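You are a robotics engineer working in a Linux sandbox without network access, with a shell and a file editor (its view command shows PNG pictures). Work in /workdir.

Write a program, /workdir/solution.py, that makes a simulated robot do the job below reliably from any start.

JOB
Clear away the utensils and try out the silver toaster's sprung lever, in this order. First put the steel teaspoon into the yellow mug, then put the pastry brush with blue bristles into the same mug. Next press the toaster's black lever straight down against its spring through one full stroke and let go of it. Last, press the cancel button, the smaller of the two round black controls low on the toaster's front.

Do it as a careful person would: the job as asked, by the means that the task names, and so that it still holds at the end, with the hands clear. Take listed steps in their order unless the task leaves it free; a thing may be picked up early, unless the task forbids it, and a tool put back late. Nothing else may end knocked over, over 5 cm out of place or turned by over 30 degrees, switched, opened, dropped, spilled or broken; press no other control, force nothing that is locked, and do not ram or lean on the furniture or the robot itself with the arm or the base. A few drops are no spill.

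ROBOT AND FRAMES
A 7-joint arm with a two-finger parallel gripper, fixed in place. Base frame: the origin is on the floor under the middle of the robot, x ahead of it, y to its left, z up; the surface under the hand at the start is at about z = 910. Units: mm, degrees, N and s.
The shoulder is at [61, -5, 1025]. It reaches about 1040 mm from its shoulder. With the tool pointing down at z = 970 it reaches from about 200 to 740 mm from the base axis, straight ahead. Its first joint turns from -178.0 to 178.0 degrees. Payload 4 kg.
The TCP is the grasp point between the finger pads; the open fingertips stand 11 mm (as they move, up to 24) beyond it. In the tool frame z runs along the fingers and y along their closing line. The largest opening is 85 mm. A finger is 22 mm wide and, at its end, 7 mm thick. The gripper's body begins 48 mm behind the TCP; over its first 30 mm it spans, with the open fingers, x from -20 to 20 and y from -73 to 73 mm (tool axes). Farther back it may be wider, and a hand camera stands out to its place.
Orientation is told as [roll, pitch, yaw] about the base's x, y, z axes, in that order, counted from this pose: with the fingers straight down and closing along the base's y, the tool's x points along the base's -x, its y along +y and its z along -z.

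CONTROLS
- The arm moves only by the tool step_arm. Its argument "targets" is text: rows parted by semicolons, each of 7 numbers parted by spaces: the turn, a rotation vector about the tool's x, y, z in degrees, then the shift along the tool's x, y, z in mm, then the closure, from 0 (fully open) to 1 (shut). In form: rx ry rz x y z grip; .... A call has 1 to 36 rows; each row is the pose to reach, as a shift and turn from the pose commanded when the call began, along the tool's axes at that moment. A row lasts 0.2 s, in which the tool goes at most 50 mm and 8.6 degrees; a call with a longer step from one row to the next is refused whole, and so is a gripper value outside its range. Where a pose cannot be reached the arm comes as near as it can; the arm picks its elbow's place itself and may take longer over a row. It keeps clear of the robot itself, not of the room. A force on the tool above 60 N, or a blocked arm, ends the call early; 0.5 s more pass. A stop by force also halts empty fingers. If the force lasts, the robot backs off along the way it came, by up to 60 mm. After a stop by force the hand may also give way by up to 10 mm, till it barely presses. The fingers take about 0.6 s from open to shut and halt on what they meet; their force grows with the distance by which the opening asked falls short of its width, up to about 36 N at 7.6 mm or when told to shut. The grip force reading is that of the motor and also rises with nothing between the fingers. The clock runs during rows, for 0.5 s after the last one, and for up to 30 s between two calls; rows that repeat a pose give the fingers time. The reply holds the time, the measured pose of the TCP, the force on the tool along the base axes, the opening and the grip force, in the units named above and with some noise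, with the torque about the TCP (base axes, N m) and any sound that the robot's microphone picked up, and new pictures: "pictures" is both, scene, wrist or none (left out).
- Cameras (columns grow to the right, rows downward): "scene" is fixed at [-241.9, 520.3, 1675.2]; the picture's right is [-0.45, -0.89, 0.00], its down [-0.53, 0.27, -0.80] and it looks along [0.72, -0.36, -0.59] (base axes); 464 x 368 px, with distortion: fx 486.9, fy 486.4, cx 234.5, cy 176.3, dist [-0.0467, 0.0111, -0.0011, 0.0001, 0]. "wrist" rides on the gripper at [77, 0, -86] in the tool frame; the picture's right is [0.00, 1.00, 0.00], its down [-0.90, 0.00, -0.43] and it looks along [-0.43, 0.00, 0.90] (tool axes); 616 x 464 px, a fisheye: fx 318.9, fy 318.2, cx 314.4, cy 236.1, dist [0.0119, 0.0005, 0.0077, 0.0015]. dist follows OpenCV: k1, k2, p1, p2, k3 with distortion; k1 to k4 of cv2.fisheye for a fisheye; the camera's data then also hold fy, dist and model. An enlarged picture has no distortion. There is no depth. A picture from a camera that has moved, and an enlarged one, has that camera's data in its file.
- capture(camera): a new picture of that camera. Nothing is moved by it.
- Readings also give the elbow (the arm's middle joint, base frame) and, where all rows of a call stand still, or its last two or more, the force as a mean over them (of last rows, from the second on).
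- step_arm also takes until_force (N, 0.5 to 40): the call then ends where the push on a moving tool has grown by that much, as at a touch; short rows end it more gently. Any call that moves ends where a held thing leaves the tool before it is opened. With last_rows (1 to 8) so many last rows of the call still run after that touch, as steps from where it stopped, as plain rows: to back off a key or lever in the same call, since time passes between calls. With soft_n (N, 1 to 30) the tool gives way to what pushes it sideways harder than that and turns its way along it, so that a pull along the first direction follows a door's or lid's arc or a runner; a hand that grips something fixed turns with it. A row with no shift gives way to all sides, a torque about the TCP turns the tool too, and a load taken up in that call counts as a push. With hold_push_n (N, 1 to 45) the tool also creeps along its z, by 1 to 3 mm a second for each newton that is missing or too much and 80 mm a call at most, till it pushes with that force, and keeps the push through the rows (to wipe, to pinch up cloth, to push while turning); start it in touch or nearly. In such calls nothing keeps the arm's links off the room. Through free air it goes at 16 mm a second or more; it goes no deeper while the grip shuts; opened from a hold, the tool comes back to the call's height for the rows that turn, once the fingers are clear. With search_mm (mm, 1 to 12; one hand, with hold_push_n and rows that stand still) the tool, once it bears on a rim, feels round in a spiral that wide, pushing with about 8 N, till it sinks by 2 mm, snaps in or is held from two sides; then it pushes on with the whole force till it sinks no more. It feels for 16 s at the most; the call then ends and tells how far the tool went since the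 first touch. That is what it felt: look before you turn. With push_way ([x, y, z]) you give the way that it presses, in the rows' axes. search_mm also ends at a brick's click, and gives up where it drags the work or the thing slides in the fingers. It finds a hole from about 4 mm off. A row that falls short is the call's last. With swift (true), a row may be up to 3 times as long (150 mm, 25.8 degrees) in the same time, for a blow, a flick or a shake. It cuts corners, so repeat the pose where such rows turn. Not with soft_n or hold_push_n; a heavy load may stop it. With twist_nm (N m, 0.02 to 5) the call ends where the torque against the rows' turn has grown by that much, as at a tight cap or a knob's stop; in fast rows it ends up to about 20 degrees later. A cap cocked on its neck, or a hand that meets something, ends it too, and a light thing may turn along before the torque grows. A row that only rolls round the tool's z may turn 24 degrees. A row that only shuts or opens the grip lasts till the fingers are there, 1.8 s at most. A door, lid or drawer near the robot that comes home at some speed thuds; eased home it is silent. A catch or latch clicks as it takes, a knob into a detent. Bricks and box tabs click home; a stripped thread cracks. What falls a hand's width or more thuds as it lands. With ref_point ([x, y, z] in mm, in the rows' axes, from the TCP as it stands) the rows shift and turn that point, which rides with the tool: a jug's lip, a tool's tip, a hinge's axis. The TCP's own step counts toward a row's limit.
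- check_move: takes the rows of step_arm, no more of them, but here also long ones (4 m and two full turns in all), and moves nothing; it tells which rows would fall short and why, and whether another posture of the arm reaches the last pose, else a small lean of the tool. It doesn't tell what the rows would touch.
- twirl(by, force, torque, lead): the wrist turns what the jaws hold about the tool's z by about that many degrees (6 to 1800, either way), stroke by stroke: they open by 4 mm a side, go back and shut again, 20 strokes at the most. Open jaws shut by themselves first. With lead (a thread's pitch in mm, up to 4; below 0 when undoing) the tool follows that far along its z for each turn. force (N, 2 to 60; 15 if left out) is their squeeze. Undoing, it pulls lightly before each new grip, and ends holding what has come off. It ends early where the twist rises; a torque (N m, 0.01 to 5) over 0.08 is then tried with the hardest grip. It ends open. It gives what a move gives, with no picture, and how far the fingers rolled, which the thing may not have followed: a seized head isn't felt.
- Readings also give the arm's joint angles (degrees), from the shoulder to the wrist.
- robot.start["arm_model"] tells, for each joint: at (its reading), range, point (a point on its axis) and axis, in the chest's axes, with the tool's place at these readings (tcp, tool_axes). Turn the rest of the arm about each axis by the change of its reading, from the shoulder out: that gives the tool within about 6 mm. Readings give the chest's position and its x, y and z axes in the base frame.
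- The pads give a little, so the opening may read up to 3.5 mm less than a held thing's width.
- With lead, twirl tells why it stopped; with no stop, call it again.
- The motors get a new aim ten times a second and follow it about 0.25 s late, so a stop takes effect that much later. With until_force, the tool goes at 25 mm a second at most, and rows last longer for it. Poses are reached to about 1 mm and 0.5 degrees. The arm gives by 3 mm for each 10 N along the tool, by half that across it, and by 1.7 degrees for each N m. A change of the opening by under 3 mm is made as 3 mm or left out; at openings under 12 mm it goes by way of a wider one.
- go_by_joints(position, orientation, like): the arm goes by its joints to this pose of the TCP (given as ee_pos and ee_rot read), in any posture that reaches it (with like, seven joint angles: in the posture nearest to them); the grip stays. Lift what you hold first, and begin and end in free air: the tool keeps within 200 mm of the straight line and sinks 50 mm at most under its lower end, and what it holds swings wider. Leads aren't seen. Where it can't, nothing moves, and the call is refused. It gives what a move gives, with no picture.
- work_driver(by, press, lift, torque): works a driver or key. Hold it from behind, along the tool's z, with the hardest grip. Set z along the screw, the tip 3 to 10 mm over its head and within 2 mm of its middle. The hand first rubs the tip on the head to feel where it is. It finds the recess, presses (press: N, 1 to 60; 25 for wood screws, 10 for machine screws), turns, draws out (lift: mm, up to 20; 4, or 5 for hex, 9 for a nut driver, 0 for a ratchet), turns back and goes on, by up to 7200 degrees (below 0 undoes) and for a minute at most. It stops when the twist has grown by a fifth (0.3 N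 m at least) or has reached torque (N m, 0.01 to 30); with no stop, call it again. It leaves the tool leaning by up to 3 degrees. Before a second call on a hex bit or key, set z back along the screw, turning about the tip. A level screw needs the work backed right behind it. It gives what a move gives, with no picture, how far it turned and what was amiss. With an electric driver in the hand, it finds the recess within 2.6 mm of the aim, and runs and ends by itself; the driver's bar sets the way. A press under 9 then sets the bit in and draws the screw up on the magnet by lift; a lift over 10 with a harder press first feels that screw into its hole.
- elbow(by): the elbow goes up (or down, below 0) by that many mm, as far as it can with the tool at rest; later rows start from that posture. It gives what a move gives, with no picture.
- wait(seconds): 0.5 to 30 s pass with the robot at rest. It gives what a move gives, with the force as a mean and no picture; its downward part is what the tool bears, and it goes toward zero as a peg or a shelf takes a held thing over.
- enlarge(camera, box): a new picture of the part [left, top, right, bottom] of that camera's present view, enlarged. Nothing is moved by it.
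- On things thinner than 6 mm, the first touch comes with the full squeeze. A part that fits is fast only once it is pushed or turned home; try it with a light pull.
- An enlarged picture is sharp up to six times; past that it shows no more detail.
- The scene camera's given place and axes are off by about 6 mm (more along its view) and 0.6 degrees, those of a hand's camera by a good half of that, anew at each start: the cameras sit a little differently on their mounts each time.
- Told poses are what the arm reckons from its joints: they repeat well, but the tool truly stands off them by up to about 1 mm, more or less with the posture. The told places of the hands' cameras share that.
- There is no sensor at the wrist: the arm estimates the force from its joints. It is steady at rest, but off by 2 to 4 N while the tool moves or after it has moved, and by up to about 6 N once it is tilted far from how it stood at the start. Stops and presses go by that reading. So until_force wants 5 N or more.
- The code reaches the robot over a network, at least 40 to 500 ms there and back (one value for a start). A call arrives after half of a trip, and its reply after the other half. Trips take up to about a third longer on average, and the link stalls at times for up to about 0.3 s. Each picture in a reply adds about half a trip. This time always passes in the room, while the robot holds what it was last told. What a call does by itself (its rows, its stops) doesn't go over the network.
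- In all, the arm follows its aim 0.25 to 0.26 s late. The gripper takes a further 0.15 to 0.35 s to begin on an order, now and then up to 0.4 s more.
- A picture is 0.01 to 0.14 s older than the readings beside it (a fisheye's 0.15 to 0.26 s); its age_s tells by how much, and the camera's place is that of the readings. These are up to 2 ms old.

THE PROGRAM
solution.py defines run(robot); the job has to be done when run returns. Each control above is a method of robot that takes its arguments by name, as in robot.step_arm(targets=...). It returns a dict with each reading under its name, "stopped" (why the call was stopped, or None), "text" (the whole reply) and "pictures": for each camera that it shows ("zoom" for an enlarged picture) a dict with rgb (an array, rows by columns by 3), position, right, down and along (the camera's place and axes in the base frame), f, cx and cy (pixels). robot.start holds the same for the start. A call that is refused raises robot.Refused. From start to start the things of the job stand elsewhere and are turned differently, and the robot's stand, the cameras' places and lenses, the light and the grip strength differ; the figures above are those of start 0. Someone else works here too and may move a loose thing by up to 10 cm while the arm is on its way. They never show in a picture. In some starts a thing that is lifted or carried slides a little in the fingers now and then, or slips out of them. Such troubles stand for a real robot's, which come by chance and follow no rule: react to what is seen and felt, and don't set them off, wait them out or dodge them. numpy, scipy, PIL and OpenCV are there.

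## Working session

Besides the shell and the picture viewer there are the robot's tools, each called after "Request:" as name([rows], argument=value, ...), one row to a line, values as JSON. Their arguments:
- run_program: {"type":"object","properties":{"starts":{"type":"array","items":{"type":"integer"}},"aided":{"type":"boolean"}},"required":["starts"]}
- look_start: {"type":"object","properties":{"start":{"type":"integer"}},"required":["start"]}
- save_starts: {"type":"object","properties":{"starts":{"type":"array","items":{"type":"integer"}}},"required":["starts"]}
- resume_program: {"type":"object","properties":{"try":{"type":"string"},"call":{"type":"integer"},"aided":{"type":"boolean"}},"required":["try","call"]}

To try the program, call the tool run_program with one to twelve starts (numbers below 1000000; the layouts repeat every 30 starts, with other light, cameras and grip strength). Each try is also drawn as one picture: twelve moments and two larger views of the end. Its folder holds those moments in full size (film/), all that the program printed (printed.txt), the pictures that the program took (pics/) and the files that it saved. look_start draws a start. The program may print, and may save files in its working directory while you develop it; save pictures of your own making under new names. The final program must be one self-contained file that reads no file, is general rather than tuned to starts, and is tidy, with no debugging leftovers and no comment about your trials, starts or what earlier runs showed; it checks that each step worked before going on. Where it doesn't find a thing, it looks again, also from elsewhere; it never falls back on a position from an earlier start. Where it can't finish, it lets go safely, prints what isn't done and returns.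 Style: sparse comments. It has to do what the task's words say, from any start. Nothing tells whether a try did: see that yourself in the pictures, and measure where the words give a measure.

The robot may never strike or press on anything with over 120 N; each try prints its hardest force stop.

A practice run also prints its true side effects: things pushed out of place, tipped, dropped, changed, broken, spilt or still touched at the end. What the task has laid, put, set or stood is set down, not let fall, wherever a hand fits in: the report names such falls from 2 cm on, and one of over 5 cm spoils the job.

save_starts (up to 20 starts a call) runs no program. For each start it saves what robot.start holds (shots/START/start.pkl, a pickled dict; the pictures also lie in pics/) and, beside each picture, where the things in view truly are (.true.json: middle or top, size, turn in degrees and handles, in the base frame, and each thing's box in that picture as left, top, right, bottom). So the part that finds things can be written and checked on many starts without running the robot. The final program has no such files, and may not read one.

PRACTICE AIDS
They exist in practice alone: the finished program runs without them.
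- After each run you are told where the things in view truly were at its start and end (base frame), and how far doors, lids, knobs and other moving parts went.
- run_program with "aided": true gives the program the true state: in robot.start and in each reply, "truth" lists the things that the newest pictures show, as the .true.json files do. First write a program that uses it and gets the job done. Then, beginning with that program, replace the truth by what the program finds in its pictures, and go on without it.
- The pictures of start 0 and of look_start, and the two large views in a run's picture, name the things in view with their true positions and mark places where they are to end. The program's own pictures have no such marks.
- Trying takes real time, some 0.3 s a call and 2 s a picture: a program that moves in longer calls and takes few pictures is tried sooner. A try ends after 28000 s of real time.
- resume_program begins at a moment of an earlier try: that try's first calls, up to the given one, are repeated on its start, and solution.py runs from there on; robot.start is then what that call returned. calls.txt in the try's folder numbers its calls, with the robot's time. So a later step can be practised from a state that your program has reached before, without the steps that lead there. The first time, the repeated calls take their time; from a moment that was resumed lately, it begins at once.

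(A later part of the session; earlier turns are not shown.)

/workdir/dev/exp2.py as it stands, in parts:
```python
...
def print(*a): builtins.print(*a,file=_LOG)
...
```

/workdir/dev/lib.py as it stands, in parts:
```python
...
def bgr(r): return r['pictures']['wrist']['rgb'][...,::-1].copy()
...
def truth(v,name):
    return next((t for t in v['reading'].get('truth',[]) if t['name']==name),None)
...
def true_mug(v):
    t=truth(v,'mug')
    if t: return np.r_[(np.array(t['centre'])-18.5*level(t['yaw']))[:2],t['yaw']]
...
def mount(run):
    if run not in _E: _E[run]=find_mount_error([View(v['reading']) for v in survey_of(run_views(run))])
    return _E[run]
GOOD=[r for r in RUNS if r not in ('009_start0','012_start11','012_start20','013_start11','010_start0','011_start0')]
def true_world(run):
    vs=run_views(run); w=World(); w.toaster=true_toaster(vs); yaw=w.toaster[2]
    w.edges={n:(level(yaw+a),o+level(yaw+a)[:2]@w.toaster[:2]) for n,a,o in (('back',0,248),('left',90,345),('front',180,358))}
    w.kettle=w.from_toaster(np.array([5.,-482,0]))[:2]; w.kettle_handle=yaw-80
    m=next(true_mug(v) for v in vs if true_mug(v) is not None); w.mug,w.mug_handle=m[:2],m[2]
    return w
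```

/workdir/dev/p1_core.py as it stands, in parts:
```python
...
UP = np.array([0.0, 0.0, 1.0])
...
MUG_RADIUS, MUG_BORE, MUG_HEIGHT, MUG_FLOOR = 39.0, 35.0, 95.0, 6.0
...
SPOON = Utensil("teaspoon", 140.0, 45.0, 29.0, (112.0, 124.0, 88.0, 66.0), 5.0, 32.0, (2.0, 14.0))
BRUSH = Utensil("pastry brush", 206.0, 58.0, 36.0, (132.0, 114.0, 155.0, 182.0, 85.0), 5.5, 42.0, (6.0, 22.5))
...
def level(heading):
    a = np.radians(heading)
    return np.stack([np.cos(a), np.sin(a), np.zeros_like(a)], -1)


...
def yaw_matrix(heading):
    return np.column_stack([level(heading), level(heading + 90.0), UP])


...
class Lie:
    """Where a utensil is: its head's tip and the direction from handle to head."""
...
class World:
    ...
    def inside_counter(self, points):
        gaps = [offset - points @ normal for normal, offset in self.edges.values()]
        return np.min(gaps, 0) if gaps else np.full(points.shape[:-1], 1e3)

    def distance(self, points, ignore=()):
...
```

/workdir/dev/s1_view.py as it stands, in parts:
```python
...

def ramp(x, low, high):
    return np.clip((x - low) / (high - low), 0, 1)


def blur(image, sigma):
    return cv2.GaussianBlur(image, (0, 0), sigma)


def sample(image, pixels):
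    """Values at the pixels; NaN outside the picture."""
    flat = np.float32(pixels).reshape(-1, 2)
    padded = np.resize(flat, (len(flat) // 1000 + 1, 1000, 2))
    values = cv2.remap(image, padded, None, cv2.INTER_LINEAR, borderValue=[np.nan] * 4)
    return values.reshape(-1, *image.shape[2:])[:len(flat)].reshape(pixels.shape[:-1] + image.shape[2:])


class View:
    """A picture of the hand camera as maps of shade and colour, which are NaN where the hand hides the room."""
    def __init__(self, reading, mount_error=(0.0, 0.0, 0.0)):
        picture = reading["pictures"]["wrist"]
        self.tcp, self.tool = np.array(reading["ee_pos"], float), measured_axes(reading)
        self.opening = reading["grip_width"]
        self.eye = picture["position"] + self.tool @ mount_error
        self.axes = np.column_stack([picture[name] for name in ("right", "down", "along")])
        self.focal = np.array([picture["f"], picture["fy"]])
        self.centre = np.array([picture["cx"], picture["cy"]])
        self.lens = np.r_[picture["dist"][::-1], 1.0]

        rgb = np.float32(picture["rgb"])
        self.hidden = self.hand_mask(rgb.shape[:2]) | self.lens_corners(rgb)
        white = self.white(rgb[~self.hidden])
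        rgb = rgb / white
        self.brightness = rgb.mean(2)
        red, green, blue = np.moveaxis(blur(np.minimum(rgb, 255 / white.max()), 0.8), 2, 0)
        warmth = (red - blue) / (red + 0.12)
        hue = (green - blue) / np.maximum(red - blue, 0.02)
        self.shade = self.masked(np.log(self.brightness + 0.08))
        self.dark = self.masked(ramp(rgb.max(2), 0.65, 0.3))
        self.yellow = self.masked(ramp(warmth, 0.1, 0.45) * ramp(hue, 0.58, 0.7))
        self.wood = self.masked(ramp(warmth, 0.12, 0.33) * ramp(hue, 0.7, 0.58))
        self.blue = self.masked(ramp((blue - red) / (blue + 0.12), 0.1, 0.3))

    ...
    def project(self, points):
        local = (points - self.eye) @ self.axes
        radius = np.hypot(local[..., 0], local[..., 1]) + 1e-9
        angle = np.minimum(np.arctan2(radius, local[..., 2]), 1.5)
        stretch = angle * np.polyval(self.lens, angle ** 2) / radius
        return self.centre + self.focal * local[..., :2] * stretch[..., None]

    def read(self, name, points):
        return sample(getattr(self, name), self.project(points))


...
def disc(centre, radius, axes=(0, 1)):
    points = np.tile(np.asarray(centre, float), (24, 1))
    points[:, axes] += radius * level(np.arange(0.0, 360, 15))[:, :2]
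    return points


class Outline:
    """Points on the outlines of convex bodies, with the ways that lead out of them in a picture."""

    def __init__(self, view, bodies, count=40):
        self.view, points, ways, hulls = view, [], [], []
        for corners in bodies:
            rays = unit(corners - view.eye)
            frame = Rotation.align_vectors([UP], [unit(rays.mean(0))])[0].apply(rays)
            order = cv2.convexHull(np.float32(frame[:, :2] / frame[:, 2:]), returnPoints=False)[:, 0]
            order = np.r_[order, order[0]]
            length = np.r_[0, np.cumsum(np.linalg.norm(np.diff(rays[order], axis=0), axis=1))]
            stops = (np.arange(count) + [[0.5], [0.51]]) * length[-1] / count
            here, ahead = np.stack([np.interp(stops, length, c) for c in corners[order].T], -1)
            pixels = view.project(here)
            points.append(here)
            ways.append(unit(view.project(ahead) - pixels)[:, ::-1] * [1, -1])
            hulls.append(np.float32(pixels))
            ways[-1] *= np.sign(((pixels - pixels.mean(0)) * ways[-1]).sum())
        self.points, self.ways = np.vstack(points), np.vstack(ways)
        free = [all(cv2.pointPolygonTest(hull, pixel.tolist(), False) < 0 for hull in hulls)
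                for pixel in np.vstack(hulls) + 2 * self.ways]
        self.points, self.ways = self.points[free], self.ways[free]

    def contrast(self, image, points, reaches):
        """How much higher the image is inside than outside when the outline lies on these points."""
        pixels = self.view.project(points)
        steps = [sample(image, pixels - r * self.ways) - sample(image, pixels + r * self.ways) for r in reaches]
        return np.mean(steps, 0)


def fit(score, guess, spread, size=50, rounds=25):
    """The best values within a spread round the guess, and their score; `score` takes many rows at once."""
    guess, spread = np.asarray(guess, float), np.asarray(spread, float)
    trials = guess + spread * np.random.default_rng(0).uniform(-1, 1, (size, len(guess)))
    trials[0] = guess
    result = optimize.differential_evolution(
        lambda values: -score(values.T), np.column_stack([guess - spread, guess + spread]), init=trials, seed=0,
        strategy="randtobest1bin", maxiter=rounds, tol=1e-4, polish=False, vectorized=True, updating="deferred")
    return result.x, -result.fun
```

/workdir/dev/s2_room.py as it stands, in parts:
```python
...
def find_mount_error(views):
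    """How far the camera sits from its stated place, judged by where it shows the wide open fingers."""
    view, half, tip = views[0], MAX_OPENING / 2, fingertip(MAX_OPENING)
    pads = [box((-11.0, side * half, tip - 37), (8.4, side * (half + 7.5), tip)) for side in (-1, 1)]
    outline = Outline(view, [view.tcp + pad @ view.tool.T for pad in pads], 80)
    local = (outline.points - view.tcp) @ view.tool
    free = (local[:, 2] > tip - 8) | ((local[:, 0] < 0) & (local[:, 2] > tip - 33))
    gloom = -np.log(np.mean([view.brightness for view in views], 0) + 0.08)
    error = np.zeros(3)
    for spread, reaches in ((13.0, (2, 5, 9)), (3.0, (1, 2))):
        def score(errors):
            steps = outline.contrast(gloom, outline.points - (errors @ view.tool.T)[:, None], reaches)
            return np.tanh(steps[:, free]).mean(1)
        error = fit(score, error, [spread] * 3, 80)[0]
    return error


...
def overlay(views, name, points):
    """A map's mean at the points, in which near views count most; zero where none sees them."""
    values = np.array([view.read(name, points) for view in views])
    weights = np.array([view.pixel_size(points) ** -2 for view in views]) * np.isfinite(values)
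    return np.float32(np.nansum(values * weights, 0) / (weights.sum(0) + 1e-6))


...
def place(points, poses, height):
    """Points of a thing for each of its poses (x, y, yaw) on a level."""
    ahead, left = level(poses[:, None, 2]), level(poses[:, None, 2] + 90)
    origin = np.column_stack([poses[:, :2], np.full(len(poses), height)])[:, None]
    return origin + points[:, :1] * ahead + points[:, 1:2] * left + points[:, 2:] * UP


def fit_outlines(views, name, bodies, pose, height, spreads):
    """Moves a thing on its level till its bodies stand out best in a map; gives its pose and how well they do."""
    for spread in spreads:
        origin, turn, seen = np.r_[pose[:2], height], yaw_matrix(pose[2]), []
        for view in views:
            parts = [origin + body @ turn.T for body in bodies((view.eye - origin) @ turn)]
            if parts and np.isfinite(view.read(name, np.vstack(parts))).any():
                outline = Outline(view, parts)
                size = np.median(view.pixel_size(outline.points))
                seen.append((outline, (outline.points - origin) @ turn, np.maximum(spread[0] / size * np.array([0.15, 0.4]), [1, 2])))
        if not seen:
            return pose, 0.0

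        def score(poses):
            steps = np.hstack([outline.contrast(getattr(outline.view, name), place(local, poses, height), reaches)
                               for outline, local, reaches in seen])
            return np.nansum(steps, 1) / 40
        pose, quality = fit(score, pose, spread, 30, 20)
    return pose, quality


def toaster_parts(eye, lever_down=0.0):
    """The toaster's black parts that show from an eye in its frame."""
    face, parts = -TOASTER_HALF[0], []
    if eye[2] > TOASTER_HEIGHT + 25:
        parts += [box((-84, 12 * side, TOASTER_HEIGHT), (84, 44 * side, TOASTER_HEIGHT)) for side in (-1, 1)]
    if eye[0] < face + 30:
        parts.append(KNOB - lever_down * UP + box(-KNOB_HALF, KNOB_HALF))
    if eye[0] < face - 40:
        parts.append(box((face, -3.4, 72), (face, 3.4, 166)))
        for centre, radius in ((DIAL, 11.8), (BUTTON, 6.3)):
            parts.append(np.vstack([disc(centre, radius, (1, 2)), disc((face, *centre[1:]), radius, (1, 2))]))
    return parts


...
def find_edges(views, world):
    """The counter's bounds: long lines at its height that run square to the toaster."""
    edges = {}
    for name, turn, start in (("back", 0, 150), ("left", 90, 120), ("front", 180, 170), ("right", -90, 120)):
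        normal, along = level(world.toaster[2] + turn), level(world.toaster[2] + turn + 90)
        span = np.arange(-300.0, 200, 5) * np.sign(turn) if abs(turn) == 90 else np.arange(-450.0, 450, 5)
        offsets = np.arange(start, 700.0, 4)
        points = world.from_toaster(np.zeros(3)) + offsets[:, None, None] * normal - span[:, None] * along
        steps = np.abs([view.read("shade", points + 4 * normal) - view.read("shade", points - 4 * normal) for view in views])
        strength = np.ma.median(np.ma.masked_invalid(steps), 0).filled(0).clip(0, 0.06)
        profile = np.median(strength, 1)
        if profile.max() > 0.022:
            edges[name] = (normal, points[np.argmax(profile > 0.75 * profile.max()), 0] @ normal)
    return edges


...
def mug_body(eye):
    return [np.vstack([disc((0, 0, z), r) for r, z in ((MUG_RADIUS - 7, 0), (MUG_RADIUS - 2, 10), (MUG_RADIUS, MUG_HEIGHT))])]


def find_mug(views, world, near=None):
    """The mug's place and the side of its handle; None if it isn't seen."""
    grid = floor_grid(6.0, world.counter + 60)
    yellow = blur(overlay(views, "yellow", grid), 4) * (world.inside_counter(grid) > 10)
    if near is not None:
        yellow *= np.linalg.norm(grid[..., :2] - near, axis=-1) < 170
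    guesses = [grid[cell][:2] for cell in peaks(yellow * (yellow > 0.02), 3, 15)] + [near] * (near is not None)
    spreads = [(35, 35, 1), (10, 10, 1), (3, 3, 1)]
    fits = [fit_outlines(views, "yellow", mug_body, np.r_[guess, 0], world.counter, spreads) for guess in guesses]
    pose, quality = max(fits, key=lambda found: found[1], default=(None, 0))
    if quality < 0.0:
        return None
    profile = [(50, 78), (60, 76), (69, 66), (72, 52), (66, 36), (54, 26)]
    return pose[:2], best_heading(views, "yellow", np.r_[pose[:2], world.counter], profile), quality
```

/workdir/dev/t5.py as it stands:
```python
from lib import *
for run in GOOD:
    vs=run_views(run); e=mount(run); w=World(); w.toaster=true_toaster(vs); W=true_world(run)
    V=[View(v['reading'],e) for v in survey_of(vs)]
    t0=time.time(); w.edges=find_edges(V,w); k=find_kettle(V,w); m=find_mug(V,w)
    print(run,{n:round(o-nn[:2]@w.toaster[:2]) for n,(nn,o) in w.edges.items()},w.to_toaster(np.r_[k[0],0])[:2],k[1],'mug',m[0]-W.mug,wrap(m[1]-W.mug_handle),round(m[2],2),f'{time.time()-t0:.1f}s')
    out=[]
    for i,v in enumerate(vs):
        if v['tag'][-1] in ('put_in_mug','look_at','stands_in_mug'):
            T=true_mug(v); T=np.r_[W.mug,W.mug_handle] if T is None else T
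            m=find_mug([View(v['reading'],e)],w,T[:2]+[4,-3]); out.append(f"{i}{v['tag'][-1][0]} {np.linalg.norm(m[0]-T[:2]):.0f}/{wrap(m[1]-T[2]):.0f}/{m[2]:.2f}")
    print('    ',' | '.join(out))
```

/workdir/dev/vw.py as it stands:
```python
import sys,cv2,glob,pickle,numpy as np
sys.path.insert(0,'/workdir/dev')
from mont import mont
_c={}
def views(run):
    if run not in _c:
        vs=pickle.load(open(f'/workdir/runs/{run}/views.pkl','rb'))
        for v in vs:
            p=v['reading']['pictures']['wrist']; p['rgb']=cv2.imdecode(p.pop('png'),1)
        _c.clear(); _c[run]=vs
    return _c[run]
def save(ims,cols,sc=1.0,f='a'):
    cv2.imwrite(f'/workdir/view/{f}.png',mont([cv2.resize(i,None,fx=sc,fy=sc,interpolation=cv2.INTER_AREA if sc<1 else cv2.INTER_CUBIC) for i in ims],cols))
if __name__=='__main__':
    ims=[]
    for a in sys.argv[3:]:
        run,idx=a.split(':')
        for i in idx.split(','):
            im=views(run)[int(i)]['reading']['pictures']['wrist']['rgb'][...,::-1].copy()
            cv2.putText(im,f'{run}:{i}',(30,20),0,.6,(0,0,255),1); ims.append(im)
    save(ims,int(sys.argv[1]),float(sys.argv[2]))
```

View /workdir/view/a.png

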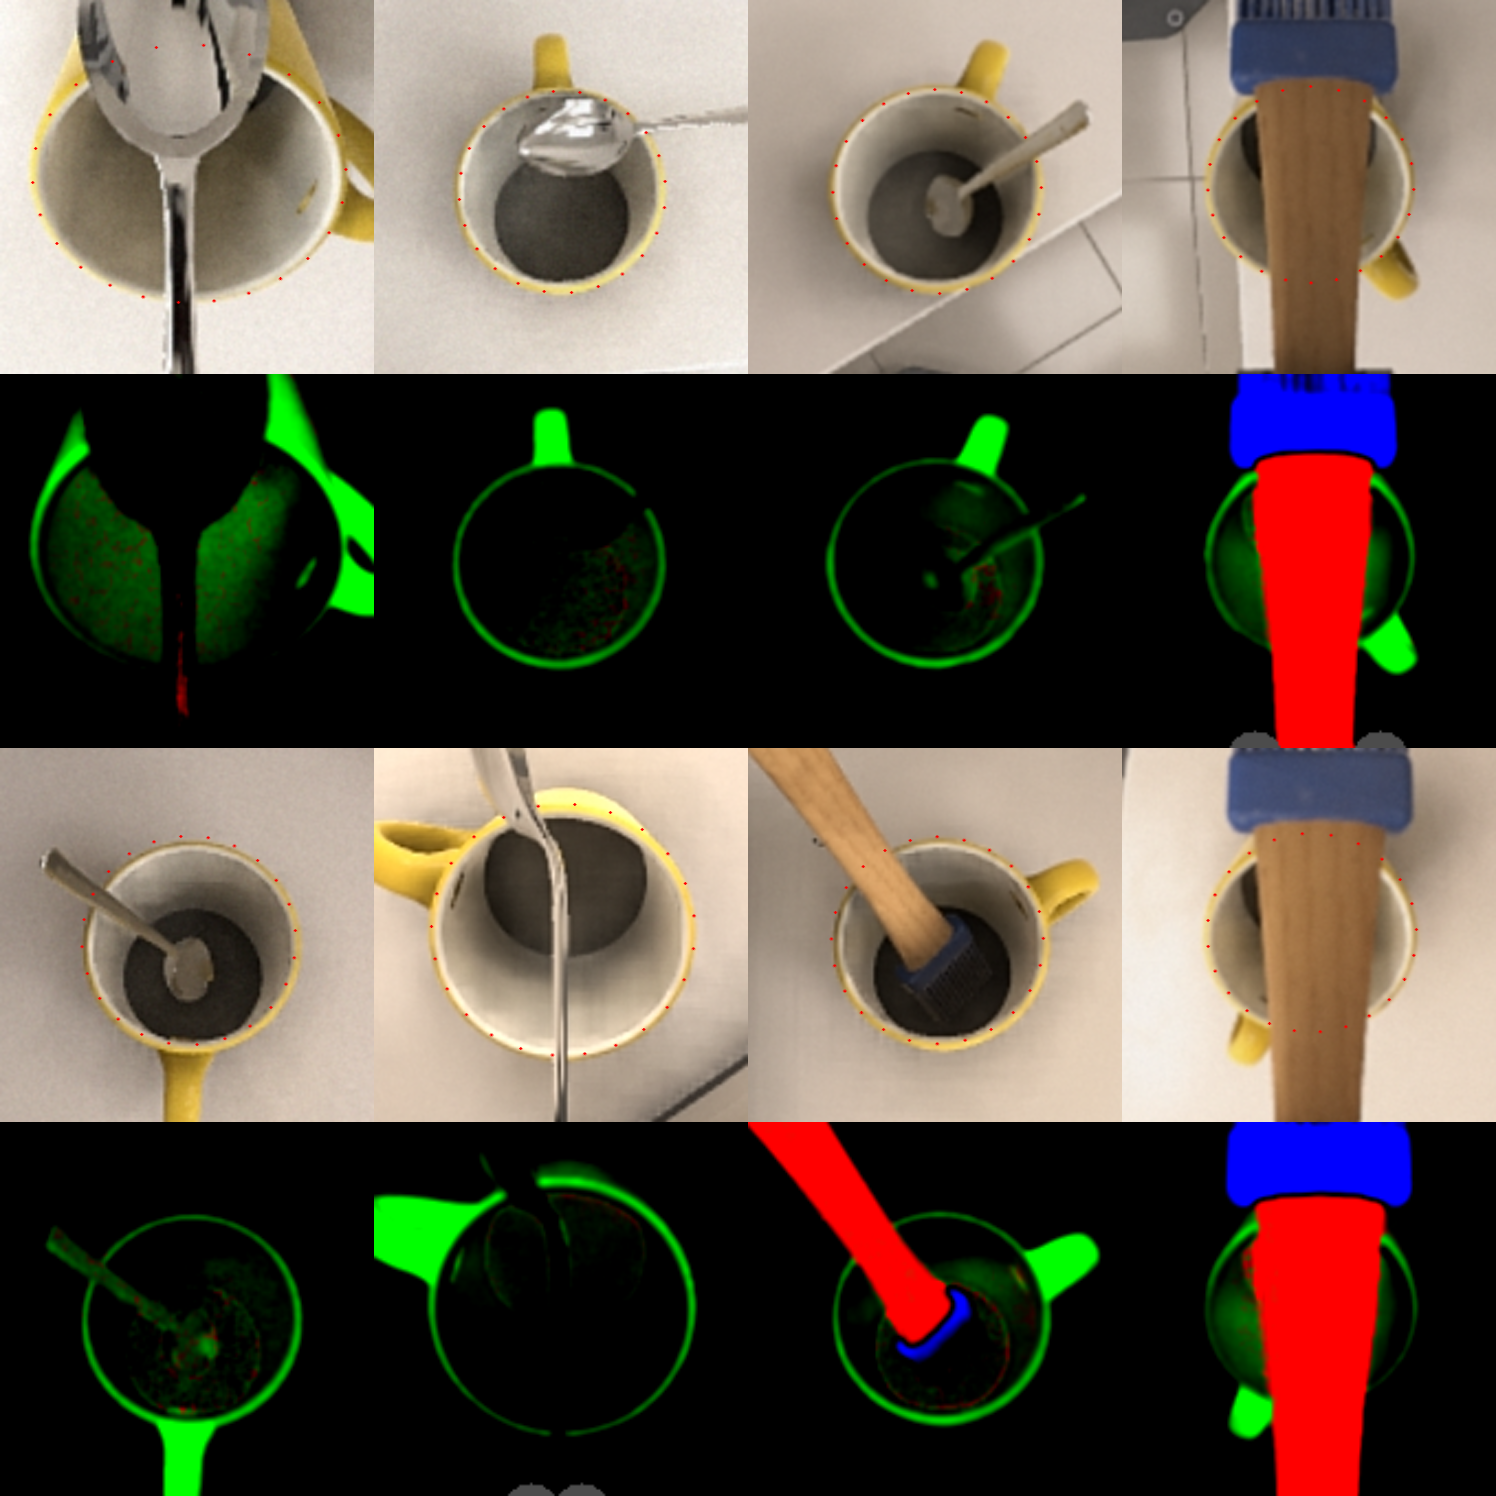

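```bash
cd /workdir/dev; python - <<'EOF'
s=open('s1_view.py').read()
s=s.replace("ramp(warmth, 0.1, 0.45) * ramp(hue, 0.58, 0.7)","ramp(warmth, 0.08, 0.3) * ramp(hue, 0.58, 0.7)")
s=s[:s.index("def fit(")]+'''def fit(score, guess, spread, sweep=300, size=30, rounds=20):
    """The best values within a spread round the guess, and their score; `score` takes many rows at once."""
    guess, spread = np.asarray(guess, float), np.asarray(spread, float)
    trials = guess + spread * np.random.default_rng(0).uniform(-1, 1, (sweep, len(guess)))
    trials[0] = guess
    scores = np.concatenate([score(part) for part in np.array_split(trials, sweep // 1000 + 1)])
    result = optimize.differential_evolution(
        lambda values: -score(values.T), np.column_stack([guess - spread, guess + spread]),
        init=trials[np.argsort(-scores)[:size]], seed=0, strategy="randtobest1bin", maxiter=rounds, tol=1e-4,
        polish=False, vectorized=True, updating="deferred")
    return result.x, -result.fun
'''
open('s1_view.py','w').write(s)
s=open('s2_room.py').read()
s=s.replace("fit(score, error, [spread] * 3, 80)","fit(score, error, [spread] * 3, 1000)")
a=s.index("def fit_outlines"); b=s.index("def toaster_parts")
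s=s[:a]+'''def fit_outlines(views, name, bodies, pose, height, spreads):
    """Moves a thing on its level till its bodies stand out best in a map; gives its pose and how well they do."""
    for spread in spreads:
        origin, turn, outlines = np.r_[pose[:2], height], yaw_matrix(pose[2]), []
        for view in views:
            parts = [origin + body @ turn.T for body in bodies((view.eye - origin) @ turn)]
            if parts and np.isfinite(view.read(name, np.vstack(parts))).any():
                outlines.append(Outline(view, parts))
        if not outlines:
            return pose, 0.0

        def score(poses):
            steps = [outline.contrast(getattr(outline.view, name), place((outline.points - origin) @ turn, poses, height))
                     for outline in outlines]
            return np.nansum(np.hstack(steps), 1) / OUTLINE_POINTS
        pose, quality = fit(score, pose, spread, int(60 + 2.5 * spread[0] ** 2))
    return pose, quality


'''+s[b:]
s=s.replace('''    yellow = blur(overlay(views, "yellow", grid), 4) * (world.inside_counter(grid) > 10)
''','''    yellow = blur(overlay(views, "yellow", grid) ** 2, 4) * (world.inside_counter(grid) > 10)
    yellow *= world.distance(grid, ("mug", SPOON.name, BRUSH.name)) > 15
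''')
s=s.replace("spreads = [(35, 35, 1), (10, 10, 1), (3, 3, 1)]","spreads = [(45, 45, 1), (5, 5, 1)]").replace("(yellow > 0.02), 3, 15)","(yellow > 0.01), 2, 15)")
s=s.replace("        steps = outline.contrast(gloom","        steps = outline.contrast(gloom")
open('s2_room.py','w').write(s)
s=open('s1_view.py').read()
s=s.replace("def __init__(self, view, bodies, count=40):","def __init__(self, view, bodies, count=OUTLINE_POINTS):").replace("def contrast(self, image, points, reaches):","def contrast(self, image, points, reaches=(1.2, 2.8)):")
s=s.replace("def ramp(","OUTLINE_POINTS = 40\n\n\ndef ramp(")
open('s1_view.py','w').write(s)
EOF
sed -i 's/k=find_kettle(V,w); /k=find_kettle(V,w) or (np.zeros(2),0); w.kettle=k[0]; /' t5.py; time python t5.py
```

```text
009_start9 {'back': 230, 'left': 340, 'front': 362} [   2.7 -482.2] -85.0 mug [-0.6 -2.2] 0.0 1.61 0.6s
     17p 2/0/0.16 | 18p 65/25/0.06 | 19p 1/-55/0.43 | 20s 2/-45/0.48 | 21l 4/5/0.14 | 25p 4/-70/0.11 | 26p 24/-20/0.05 | 27p 1/-60/0.37 | 28s 3/-55/0.48 | 29l 4/-5/0.21
012_start0 {'back': 230, 'left': 344, 'front': 362} [   5.1 -479.1] -80.0 mug [ 6.3 -4.1] 6.0 0.89 0.5s
     11p 3/-4/0.20 | 12p 49/-124/0.00 | 13p 2/-74/0.15 | 14s 30/-29/0.09 | 15l 3/1/0.14 | 20p 4/-4/0.21 | 21p 18/-19/0.08 | 22p 3/-39/0.45 | 23s 5/-3/0.53 | 24l 61/-113/0.13
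012_start10 {'back': 234, 'left': 344, 'front': 358} [   5.  -478.3] -80.0 mug [6.9 0.8] -8.0 1.1 0.5s
     13p 3/-3/0.19 | 14p 21/-8/0.10 | 15p 1/-18/0.48 | 16s 4/-28/0.56 | 17l 3/2/0.17 | 21p 3/-3/0.13 | 22p 19/-18/0.05 | 23p 2/-88/0.24 | 24p 20/-8/0.13 | 25p 19/-18/0.05 | 26p 2/-88/0.24 | 27p 18/-8/0.15 | 28p 20/-23/0.06 | 29p 3/-83/0.24 | 30p 20/-8/0.12 | 31p 20/-23/0.06 | 32p 2/-88/0.24 | 33p 7/-3/0.14 | 34p 19/-18/0.05 | 35p 2/-88/0.24 | 36p 19/-8/0.13 | 37p 99/-73/0.07 | 38p 2/-83/0.44 | 39s 4/-78/0.48 | 40l 2/2/0.19
012_start12 {'back': 226, 'left': 340, 'front': 362} [  -0.6 -481.8] -80.0 mug [-2.6 -2.3] -2.0 2.36 0.6s
     18p 38/178/0.09 | 19p 5/8/0.00 | 20p 2/-142/0.42 | 21s 3/-77/0.36 | 22l 6/-2/0.15 | 29s 3/3/0.36 | 30l 6/-2/0.16 | 35p 59/108/0.16 | 36p 5/8/0.00 | 37p 4/-7/0.32 | 38s 4/-7/0.38 | 39l 6/-2/0.17
012_start16 {'back': 226, 'left': 340, 'front': 362} [   0.1 -482.4] -80.0 mug [-3.4 -3.8] 0.0 2.27 0.6s
     19p 5/0/0.17 | 20p 7/155/0.08 | 21p 2/5/0.39 | 22s 3/10/0.42 | 23l 4/0/0.15 | 27p 56/-65/0.16 | 28p 5/115/0.00 | 29p 2/5/0.36 | 30s 4/10/0.42 | 31l 4/0/0.20
012_start17 {'back': 230, 'left': 340, 'front': 362, 'right': 120} [-652. -250.] 0 mug [-0.1 -1.9] 3.0 1.34 0.4s
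     15p 1/-2/0.16 | 16p 20/-7/0.06 | 17p 1/-7/0.37 | 18s 3/-2/0.39 | 19l 3/-2/0.22 | 26p 14/-2/0.12 | 27p 47/153/0.00 | 28p 26/23/0.19 | 29p 21/-7/0.11 | 30p 36/-12/0.00 | 31p 2/-97/0.22 | 32p 17/-2/0.13 | 33p 50/-17/0.00 | 34p 2/-97/0.24 | 35p 17/-2/0.13 | 36p 53/153/0.00 | 37p 2/-92/0.44 | 38s 3/133/0.44 | 39l 3/-2/0.27
012_start25 {'back': 226, 'left': 340, 'front': 358} [   2.9 -481.9] -80.0 mug [ 0.9 -0.1] 3.0 1.82 0.5s
     19p 5/3/0.12 | 20p 6/-52/0.04 | 21p 2/-47/0.40 | 22s 3/-7/0.41 | 23l 4/-2/0.15 | 27p 64/108/0.15 | 28p 5/18/0.00 | 29p 1/-7/0.33 | 30s 4/-7/0.38 | 31l 2/-2/0.15
012_start7 {'back': 234, 'left': 344, 'front': 362, 'right': 420} [-652. -250.] 0 mug [2.1 2.8] 6.0 1.58 0.4s
     
012_start8 {'back': 234, 'left': 344, 'front': 358, 'right': 416} [-652. -300.] 0 mug [1.9 2.1] 1.0 1.53 0.4s
     17p 1/1/0.22 | 18s 32/31/0.07 | 19l 2/6/0.14 | 23p 3/1/0.14 | 24p 30/-4/0.05 | 25p 0/-19/0.46 | 26s 2/-154/0.53 | 27l 1/6/0.14
real	0m33.730s
user	0m33.706s
sys	0m0.200s
```

```bash
cd /workdir/dev; python - <<'EOF'
s=open('s2_room.py').read()
s=s.replace("return np.nansum(np.hstack(steps), 1) / OUTLINE_POINTS","return np.nansum(np.tanh(GAIN[name] * np.hstack(steps)), 1) / OUTLINE_POINTS")
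s=s.replace("profile = np.median(strength, 1)","profile = np.percentile(strength, 30, axis=1)").replace('("left", 90, 120)','("left", 90, 160)').replace('("right", -90, 120)','("right", -90, 160)')
s=s.replace("if profile.max() > 0.022:","if DBG: print(name,round(profile.max(),3),end=' ')\n        if profile.max() > 0.018:")
open('s2_room.py','w').write(s)
s=open('s1_view.py').read()
s=s.replace("OUTLINE_POINTS = 40\n","OUTLINE_POINTS = 40\nGAIN = {\"dark\": 1.2, \"yellow\": 4.0}\n").replace("reaches=(1.2, 2.8)","reaches=(1.0, 2.2)")
open('s1_view.py','w').write(s)
EOF
echo "DBG=True" >> lib.py
cat > t4.py <<'EOF'
from lib import *
D=[]
for run in GOOD:
    vs=run_views(run); e=mount(run); W=true_world(run)
    for v in vs:
        if v['tag'][-1] in('survey','look_at') and true_mug(v) is not None: D.append((View(v['reading'],e),true_mug(v)))
def sc(p):
    s=0
    for v,T in D:
        o=Outline(v,[np.vstack([disc((T[0],T[1],910+z),r) for r,z in((p[0],0),(p[1],10),(p[2],p[3]))])]); s+=np.nansum(np.tanh(4*o.contrast(v.yellow,o.points)))/40
    return -s/len(D)
x0=[32,37,39,95.]; print(sc(x0))
r=optimize.minimize(sc,x0,method='Nelder-Mead',options=dict(maxfev=150,initial_simplex=np.vstack([x0,x0+1.5*np.eye(len(x0))]))); print(r.x,r.fun)
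EOF
python t4.py
```

```text
-0.21056227
[38.5 39.2 41.3 93.4] -0.4533386528491974
```

```bash
cd /workdir/dev; python - <<'EOF'
s=open('s2_room.py').read()
s=s.replace("((MUG_RADIUS - 7, 0), (MUG_RADIUS - 2, 10), (MUG_RADIUS, MUG_HEIGHT))","((MUG_RADIUS, 2), (MUG_RADIUS + 1.8, MUG_HEIGHT - 1))")
open('s2_room.py','w').write(s)
EOF
python t5.py | sed 's/ | /|/g'
```

```text
back 0.06 left 0.06 front 0.06 right 0.008 009_start9 {'back': 230, 'left': 344, 'front': 362} [   2.9 -481.5] -85.0 mug [ 0.3 -1.6] 0.0 4.06 0.6s
     17p 2/0/0.86|18p 5/-5/0.22|19p 4/-55/0.59|20s 3/-50/0.60|21l 1/0/0.93|25p 1/-75/0.61|26p 32/-25/0.06|27p 4/-60/0.48|28s 5/170/0.63|29l 1/-5/0.89
back 0.06 left 0.06 front 0.06 right 0.01 012_start0 {'back': 230, 'left': 344, 'front': 362} [   4.4 -479.7] -80.0 mug [-0. -0.] 1.0 2.25 0.6s
     11p 0/-4/0.45|12p 52/-109/0.01|13p 2/-79/0.26|14s 31/-84/0.14|15l 2/1/0.91|20p 1/1/0.71|21p 1/-4/0.20|22p 3/-34/0.61|23s 1/2/0.62|24l 1/2/0.89
back 0.06 left 0.06 front 0.054 right 0.01 012_start10 {'back': 234, 'left': 348, 'front': 362} [   5.4 -477.9] -80.0 mug [ 1.5 -0.6] -3.0 3.36 0.5s
     13p 1/-3/0.73|14p 4/-48/0.21|15p 4/-93/0.65|16s 2/132/0.69|17l 2/2/0.92|21p 0/-3/0.56|22p 20/-23/0.08|23p 6/-88/0.43|24p 1/-3/0.57|25p 20/-23/0.08|26p 6/-88/0.44|27p 0/-3/0.57|28p 20/-23/0.09|29p 4/-88/0.45|30p 1/-3/0.53|31p 20/-23/0.08|32p 5/-88/0.44|33p 1/-3/0.53|34p 31/-33/0.07|35p 5/-88/0.45|36p 0/-3/0.52|37p 116/-83/0.10|38p 3/-83/0.55|39s 4/142/0.68|40l 2/2/0.83
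back 0.06 left 0.06 front 0.06 right 0.012 012_start12 {'back': 226, 'left': 340, 'front': 362} [  -0.3 -481.8] -80.0 mug [-3.1 -1.2] 3.0 4.46 0.5s
     18p 0/-2/0.79|19p 5/8/0.00|20p 2/-142/0.35|21s 3/-72/0.41|22l 3/-2/0.90|29s 2/3/0.82|30l 3/-2/0.89|35p 2/-2/0.54|36p 5/8/0.00|37p 2/-2/0.40|38s 4/-2/0.54|39l 3/-2/0.85
back 0.06 left 0.06 front 0.06 right 0.008 012_start16 {'back': 230, 'left': 340, 'front': 362} [   0.2 -482.8] -80.0 mug [-1.4 -2.7] 0.0 4.5 0.6s
     19p 2/0/0.80|20p 6/165/0.33|21p 3/0/0.45|22s 5/0/0.57|23l 2/0/0.90|27p 4/0/0.29|28p 5/115/0.00|29p 3/0/0.44|30s 5/0/0.56|31l 2/0/0.85
back 0.06 left 0.06 front 0.06 right 0.008 012_start17 {'back': 250, 'left': 340, 'front': 362} [   2.9 -481.3] -80.0 mug [1.1 0.5] -2.0 3.61 0.6s
     15p 2/-2/0.88|16p 17/-12/0.11|17p 3/-7/0.44|18s 4/-2/0.52|19l 1/-2/0.93|26p 2/-2/0.56|27p 27/-87/0.01|28p 5/3/0.31|29p 3/-2/0.55|30p 21/153/0.01|31p 5/8/0.36|32p 3/-2/0.55|33p 6/153/0.02|34p 6/8/0.37|35p 3/-2/0.55|36p 46/3/0.02|37p 5/-97/0.55|38s 4/3/0.58|39l 1/-2/0.87
back 0.06 left 0.06 front 0.06 right 0.011 012_start25 {'back': 230, 'left': 344, 'front': 362} [   2.9 -481.9] -80.0 mug [-0.8  0.4] 3.0 3.76 0.6s
     19p 2/-2/0.70|20p 4/-47/0.20|21p 4/-47/0.49|22s 4/-2/0.53|23l 1/-2/0.83|27p 3/-2/0.51|28p 5/18/0.00|29p 5/3/0.43|30s 6/3/0.53|31l 1/3/0.87
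back 0.06 left 0.06 front 0.06 right 0.013 012_start7 {'back': 254, 'left': 348, 'front': 362} [   5.  -478.8] -80.0 mug [0.3 1.8] 1.0 3.36 0.6s
     
back 0.058 left 0.06 front 0.06 right 0.015 012_start8 {'back': 238, 'left': 344, 'front': 358} [   4.7 -480.1] -80.0 mug [ 1.5 -1.1] 1.0 3.32 0.6s
     17p 1/1/0.61|18s 3/1/0.14|19l 1/1/0.85|23p 2/1/0.48|24p 26/-19/0.07|25p 5/-19/0.61|26s 4/-154/0.68|27l 1/1/0.81
```

```bash
cd /workdir/dev; cat > t4.py <<'EOF'
from lib import *
D=[]
for run in GOOD:
    vs=run_views(run); e=mount(run); W=true_world(run)
    for v in vs:
        if v['tag'][-1] in('look_at','stands_in_mug','put_in_mug') and true_mug(v) is not None: D.append((View(v['reading'],e),true_mug(v)))
D=D[::2]
def sc(p):
    s=0
    for v,T in D:
        o=Outline(v,[np.vstack([disc((T[0],T[1],910+z),r) for r,z in((p[0],0),(p[1],15),(p[2],p[3]))])]); px=v.project(o.points)+p[4]*o.ways
        c=np.mean([sample(v.yellow,px-r*o.ways)-sample(v.yellow,px+r*o.ways) for r in (1,2.2)],0)
        s+=np.nansum(np.tanh(4*c))/40
    return -s/len(D)
x0=[35,37,39,95.,1.5]; print(sc(x0),sc([39,39.2,40.8,94,0]))
r=optimize.minimize(sc,x0,method='Nelder-Mead',options=dict(maxfev=200,initial_simplex=np.vstack([x0,x0+1.5*np.eye(len(x0))]))); print(r.x,r.fun)
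EOF
python t4.py
```

```text
-0.3397231 -0.29904807
[34.8 36.2 38.7 95.5  2.7] -0.3872639238834381
```

```bash
cd /workdir/dev; python - <<'EOF'
s=open('s2_room.py').read()
s=s.replace("((MUG_RADIUS, 2), (MUG_RADIUS + 1.8, MUG_HEIGHT - 1))","((MUG_RADIUS - 3.5, 0), (MUG_RADIUS, MUG_HEIGHT))")
s=s.replace('''            steps = [outline.contrast(getattr(outline.view, name), place((outline.points - origin) @ turn, poses, height))
                     for outline in outlines]
            return np.nansum(np.tanh(GAIN[name] * np.hstack(steps)), 1) / OUTLINE_POINTS
''','''            steps = [outline.contrast(getattr(outline.view, name), place((outline.points - origin) @ turn, poses, height), bleed)
                     for outline in outlines]
            return np.nansum(np.tanh(gain * np.hstack(steps)), 1) / OUTLINE_POINTS
''').replace('''    for spread in spreads:
        origin, turn, outlines''','''    gain, bleed = {"dark": (1.2, 0.0), "yellow": (4.0, 2.3)}[name]
    for spread in spreads:
        origin, turn, outlines''').replace("(errors @ view.tool.T)[:, None], reaches)","(errors @ view.tool.T)[:, None], 0, reaches)")
s=s.replace("        if DBG: print(name,round(profile.max(),3),end=' ')\n","").replace("profile.max() > 0.018","profile.max() > 0.028")
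open('s2_room.py','w').write(s)
s=open('s1_view.py').read()
s=s.replace('GAIN = {"dark": 1.2, "yellow": 4.0}\n','').replace("def contrast(self, image, points, reaches","def contrast(self, image, points, bleed=0.0, reaches").replace("        pixels = self.view.project(points)\n        steps","        pixels = self.view.project(points) + bleed * self.ways\n        steps")
open('s1_view.py','w').write(s)
EOF
cat >> lib.py <<'EOF'
def true_lie(v,item):
    t=truth(v,item.name)
    if t is None: return None
    c,h=np.array(t['centre']),np.array(t['handles'][0])
    if t['tilt']<8 or (t['foot_top_z'][1]-t['foot_top_z'][0]<32 and item is SPOON):
        ax=level(t['yaw']); ax=ax*np.sign((c-h)@ax)
        if abs(t['foot_top_z'][0]-910)<3: c[2]=910+item.handle_height
    else:
        ax=level(t['yaw']); ax=ax*np.sign((c-h)@ax+1e-6); tl=np.radians(t['tilt']); ax=ax*np.cos(tl)+UP*np.sin(tl)*np.sign(c[2]-h[2])
    return Lie(c+ax*item.length/2,ax)
EOF
cat > t6.py <<'EOF'
from lib import *
ims=[]
for run,i,item in (('012_start8',11,SPOON),('012_start10',11,SPOON),('012_start17',11,SPOON),('012_start25',11,SPOON),('012_start16',11,SPOON),('012_start7',9,SPOON),('012_start8',21,BRUSH),('012_start16',25,BRUSH)):
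    vs=run_views(run); v=View(vs[i]['reading'],mount(run)); L=true_lie(vs[i],item)
    d,y=np.meshgrid(np.arange(-15,225,1/3),np.arange(-28,28,1/3))
    h=np.clip(1.2+(140-d)*.14,0,12)-5 if item is SPOON else d*0+4
    P=L.tip-d[...,None]*L.axis+y[...,None]*np.cross(UP,L.axis)+h[...,None]*UP
    im=np.uint8(np.nan_to_num(sample(np.float32(bgr(vs[i]['reading'])),v.project(P))))
    for k in range(0,221,20): cv2.line(im,((k+15)*3,0),((k+15)*3,12),(0,0,255)); cv2.putText(im,str(k),((k+12)*3,24),0,.35,(0,0,255))
    for k in range(-20,21,5): cv2.line(im,(0,(k+28)*3),(10,(k+28)*3),(0,0,255))
    ims.append(im); print(run,i,vs[i]['tag'],truth(vs[i],item.name)['tilt'])
save(ims,2)
EOF
python t6.py
```

```text
012_start8 11 ['stow', 'pick_up'] 0
012_start10 11 ['stow', 'pick_up'] 0
012_start17 11 ['stow', 'pick_up'] 18
012_start25 11 ['stow', 'pick_up'] 13
012_start16 11 ['stow', 'pick_up'] 13
012_start7 9 ['stow', 'pick_up'] 0
012_start8 21 ['stow', 'pick_up'] 0
012_start16 25 ['stow', 'pick_up'] 0
```

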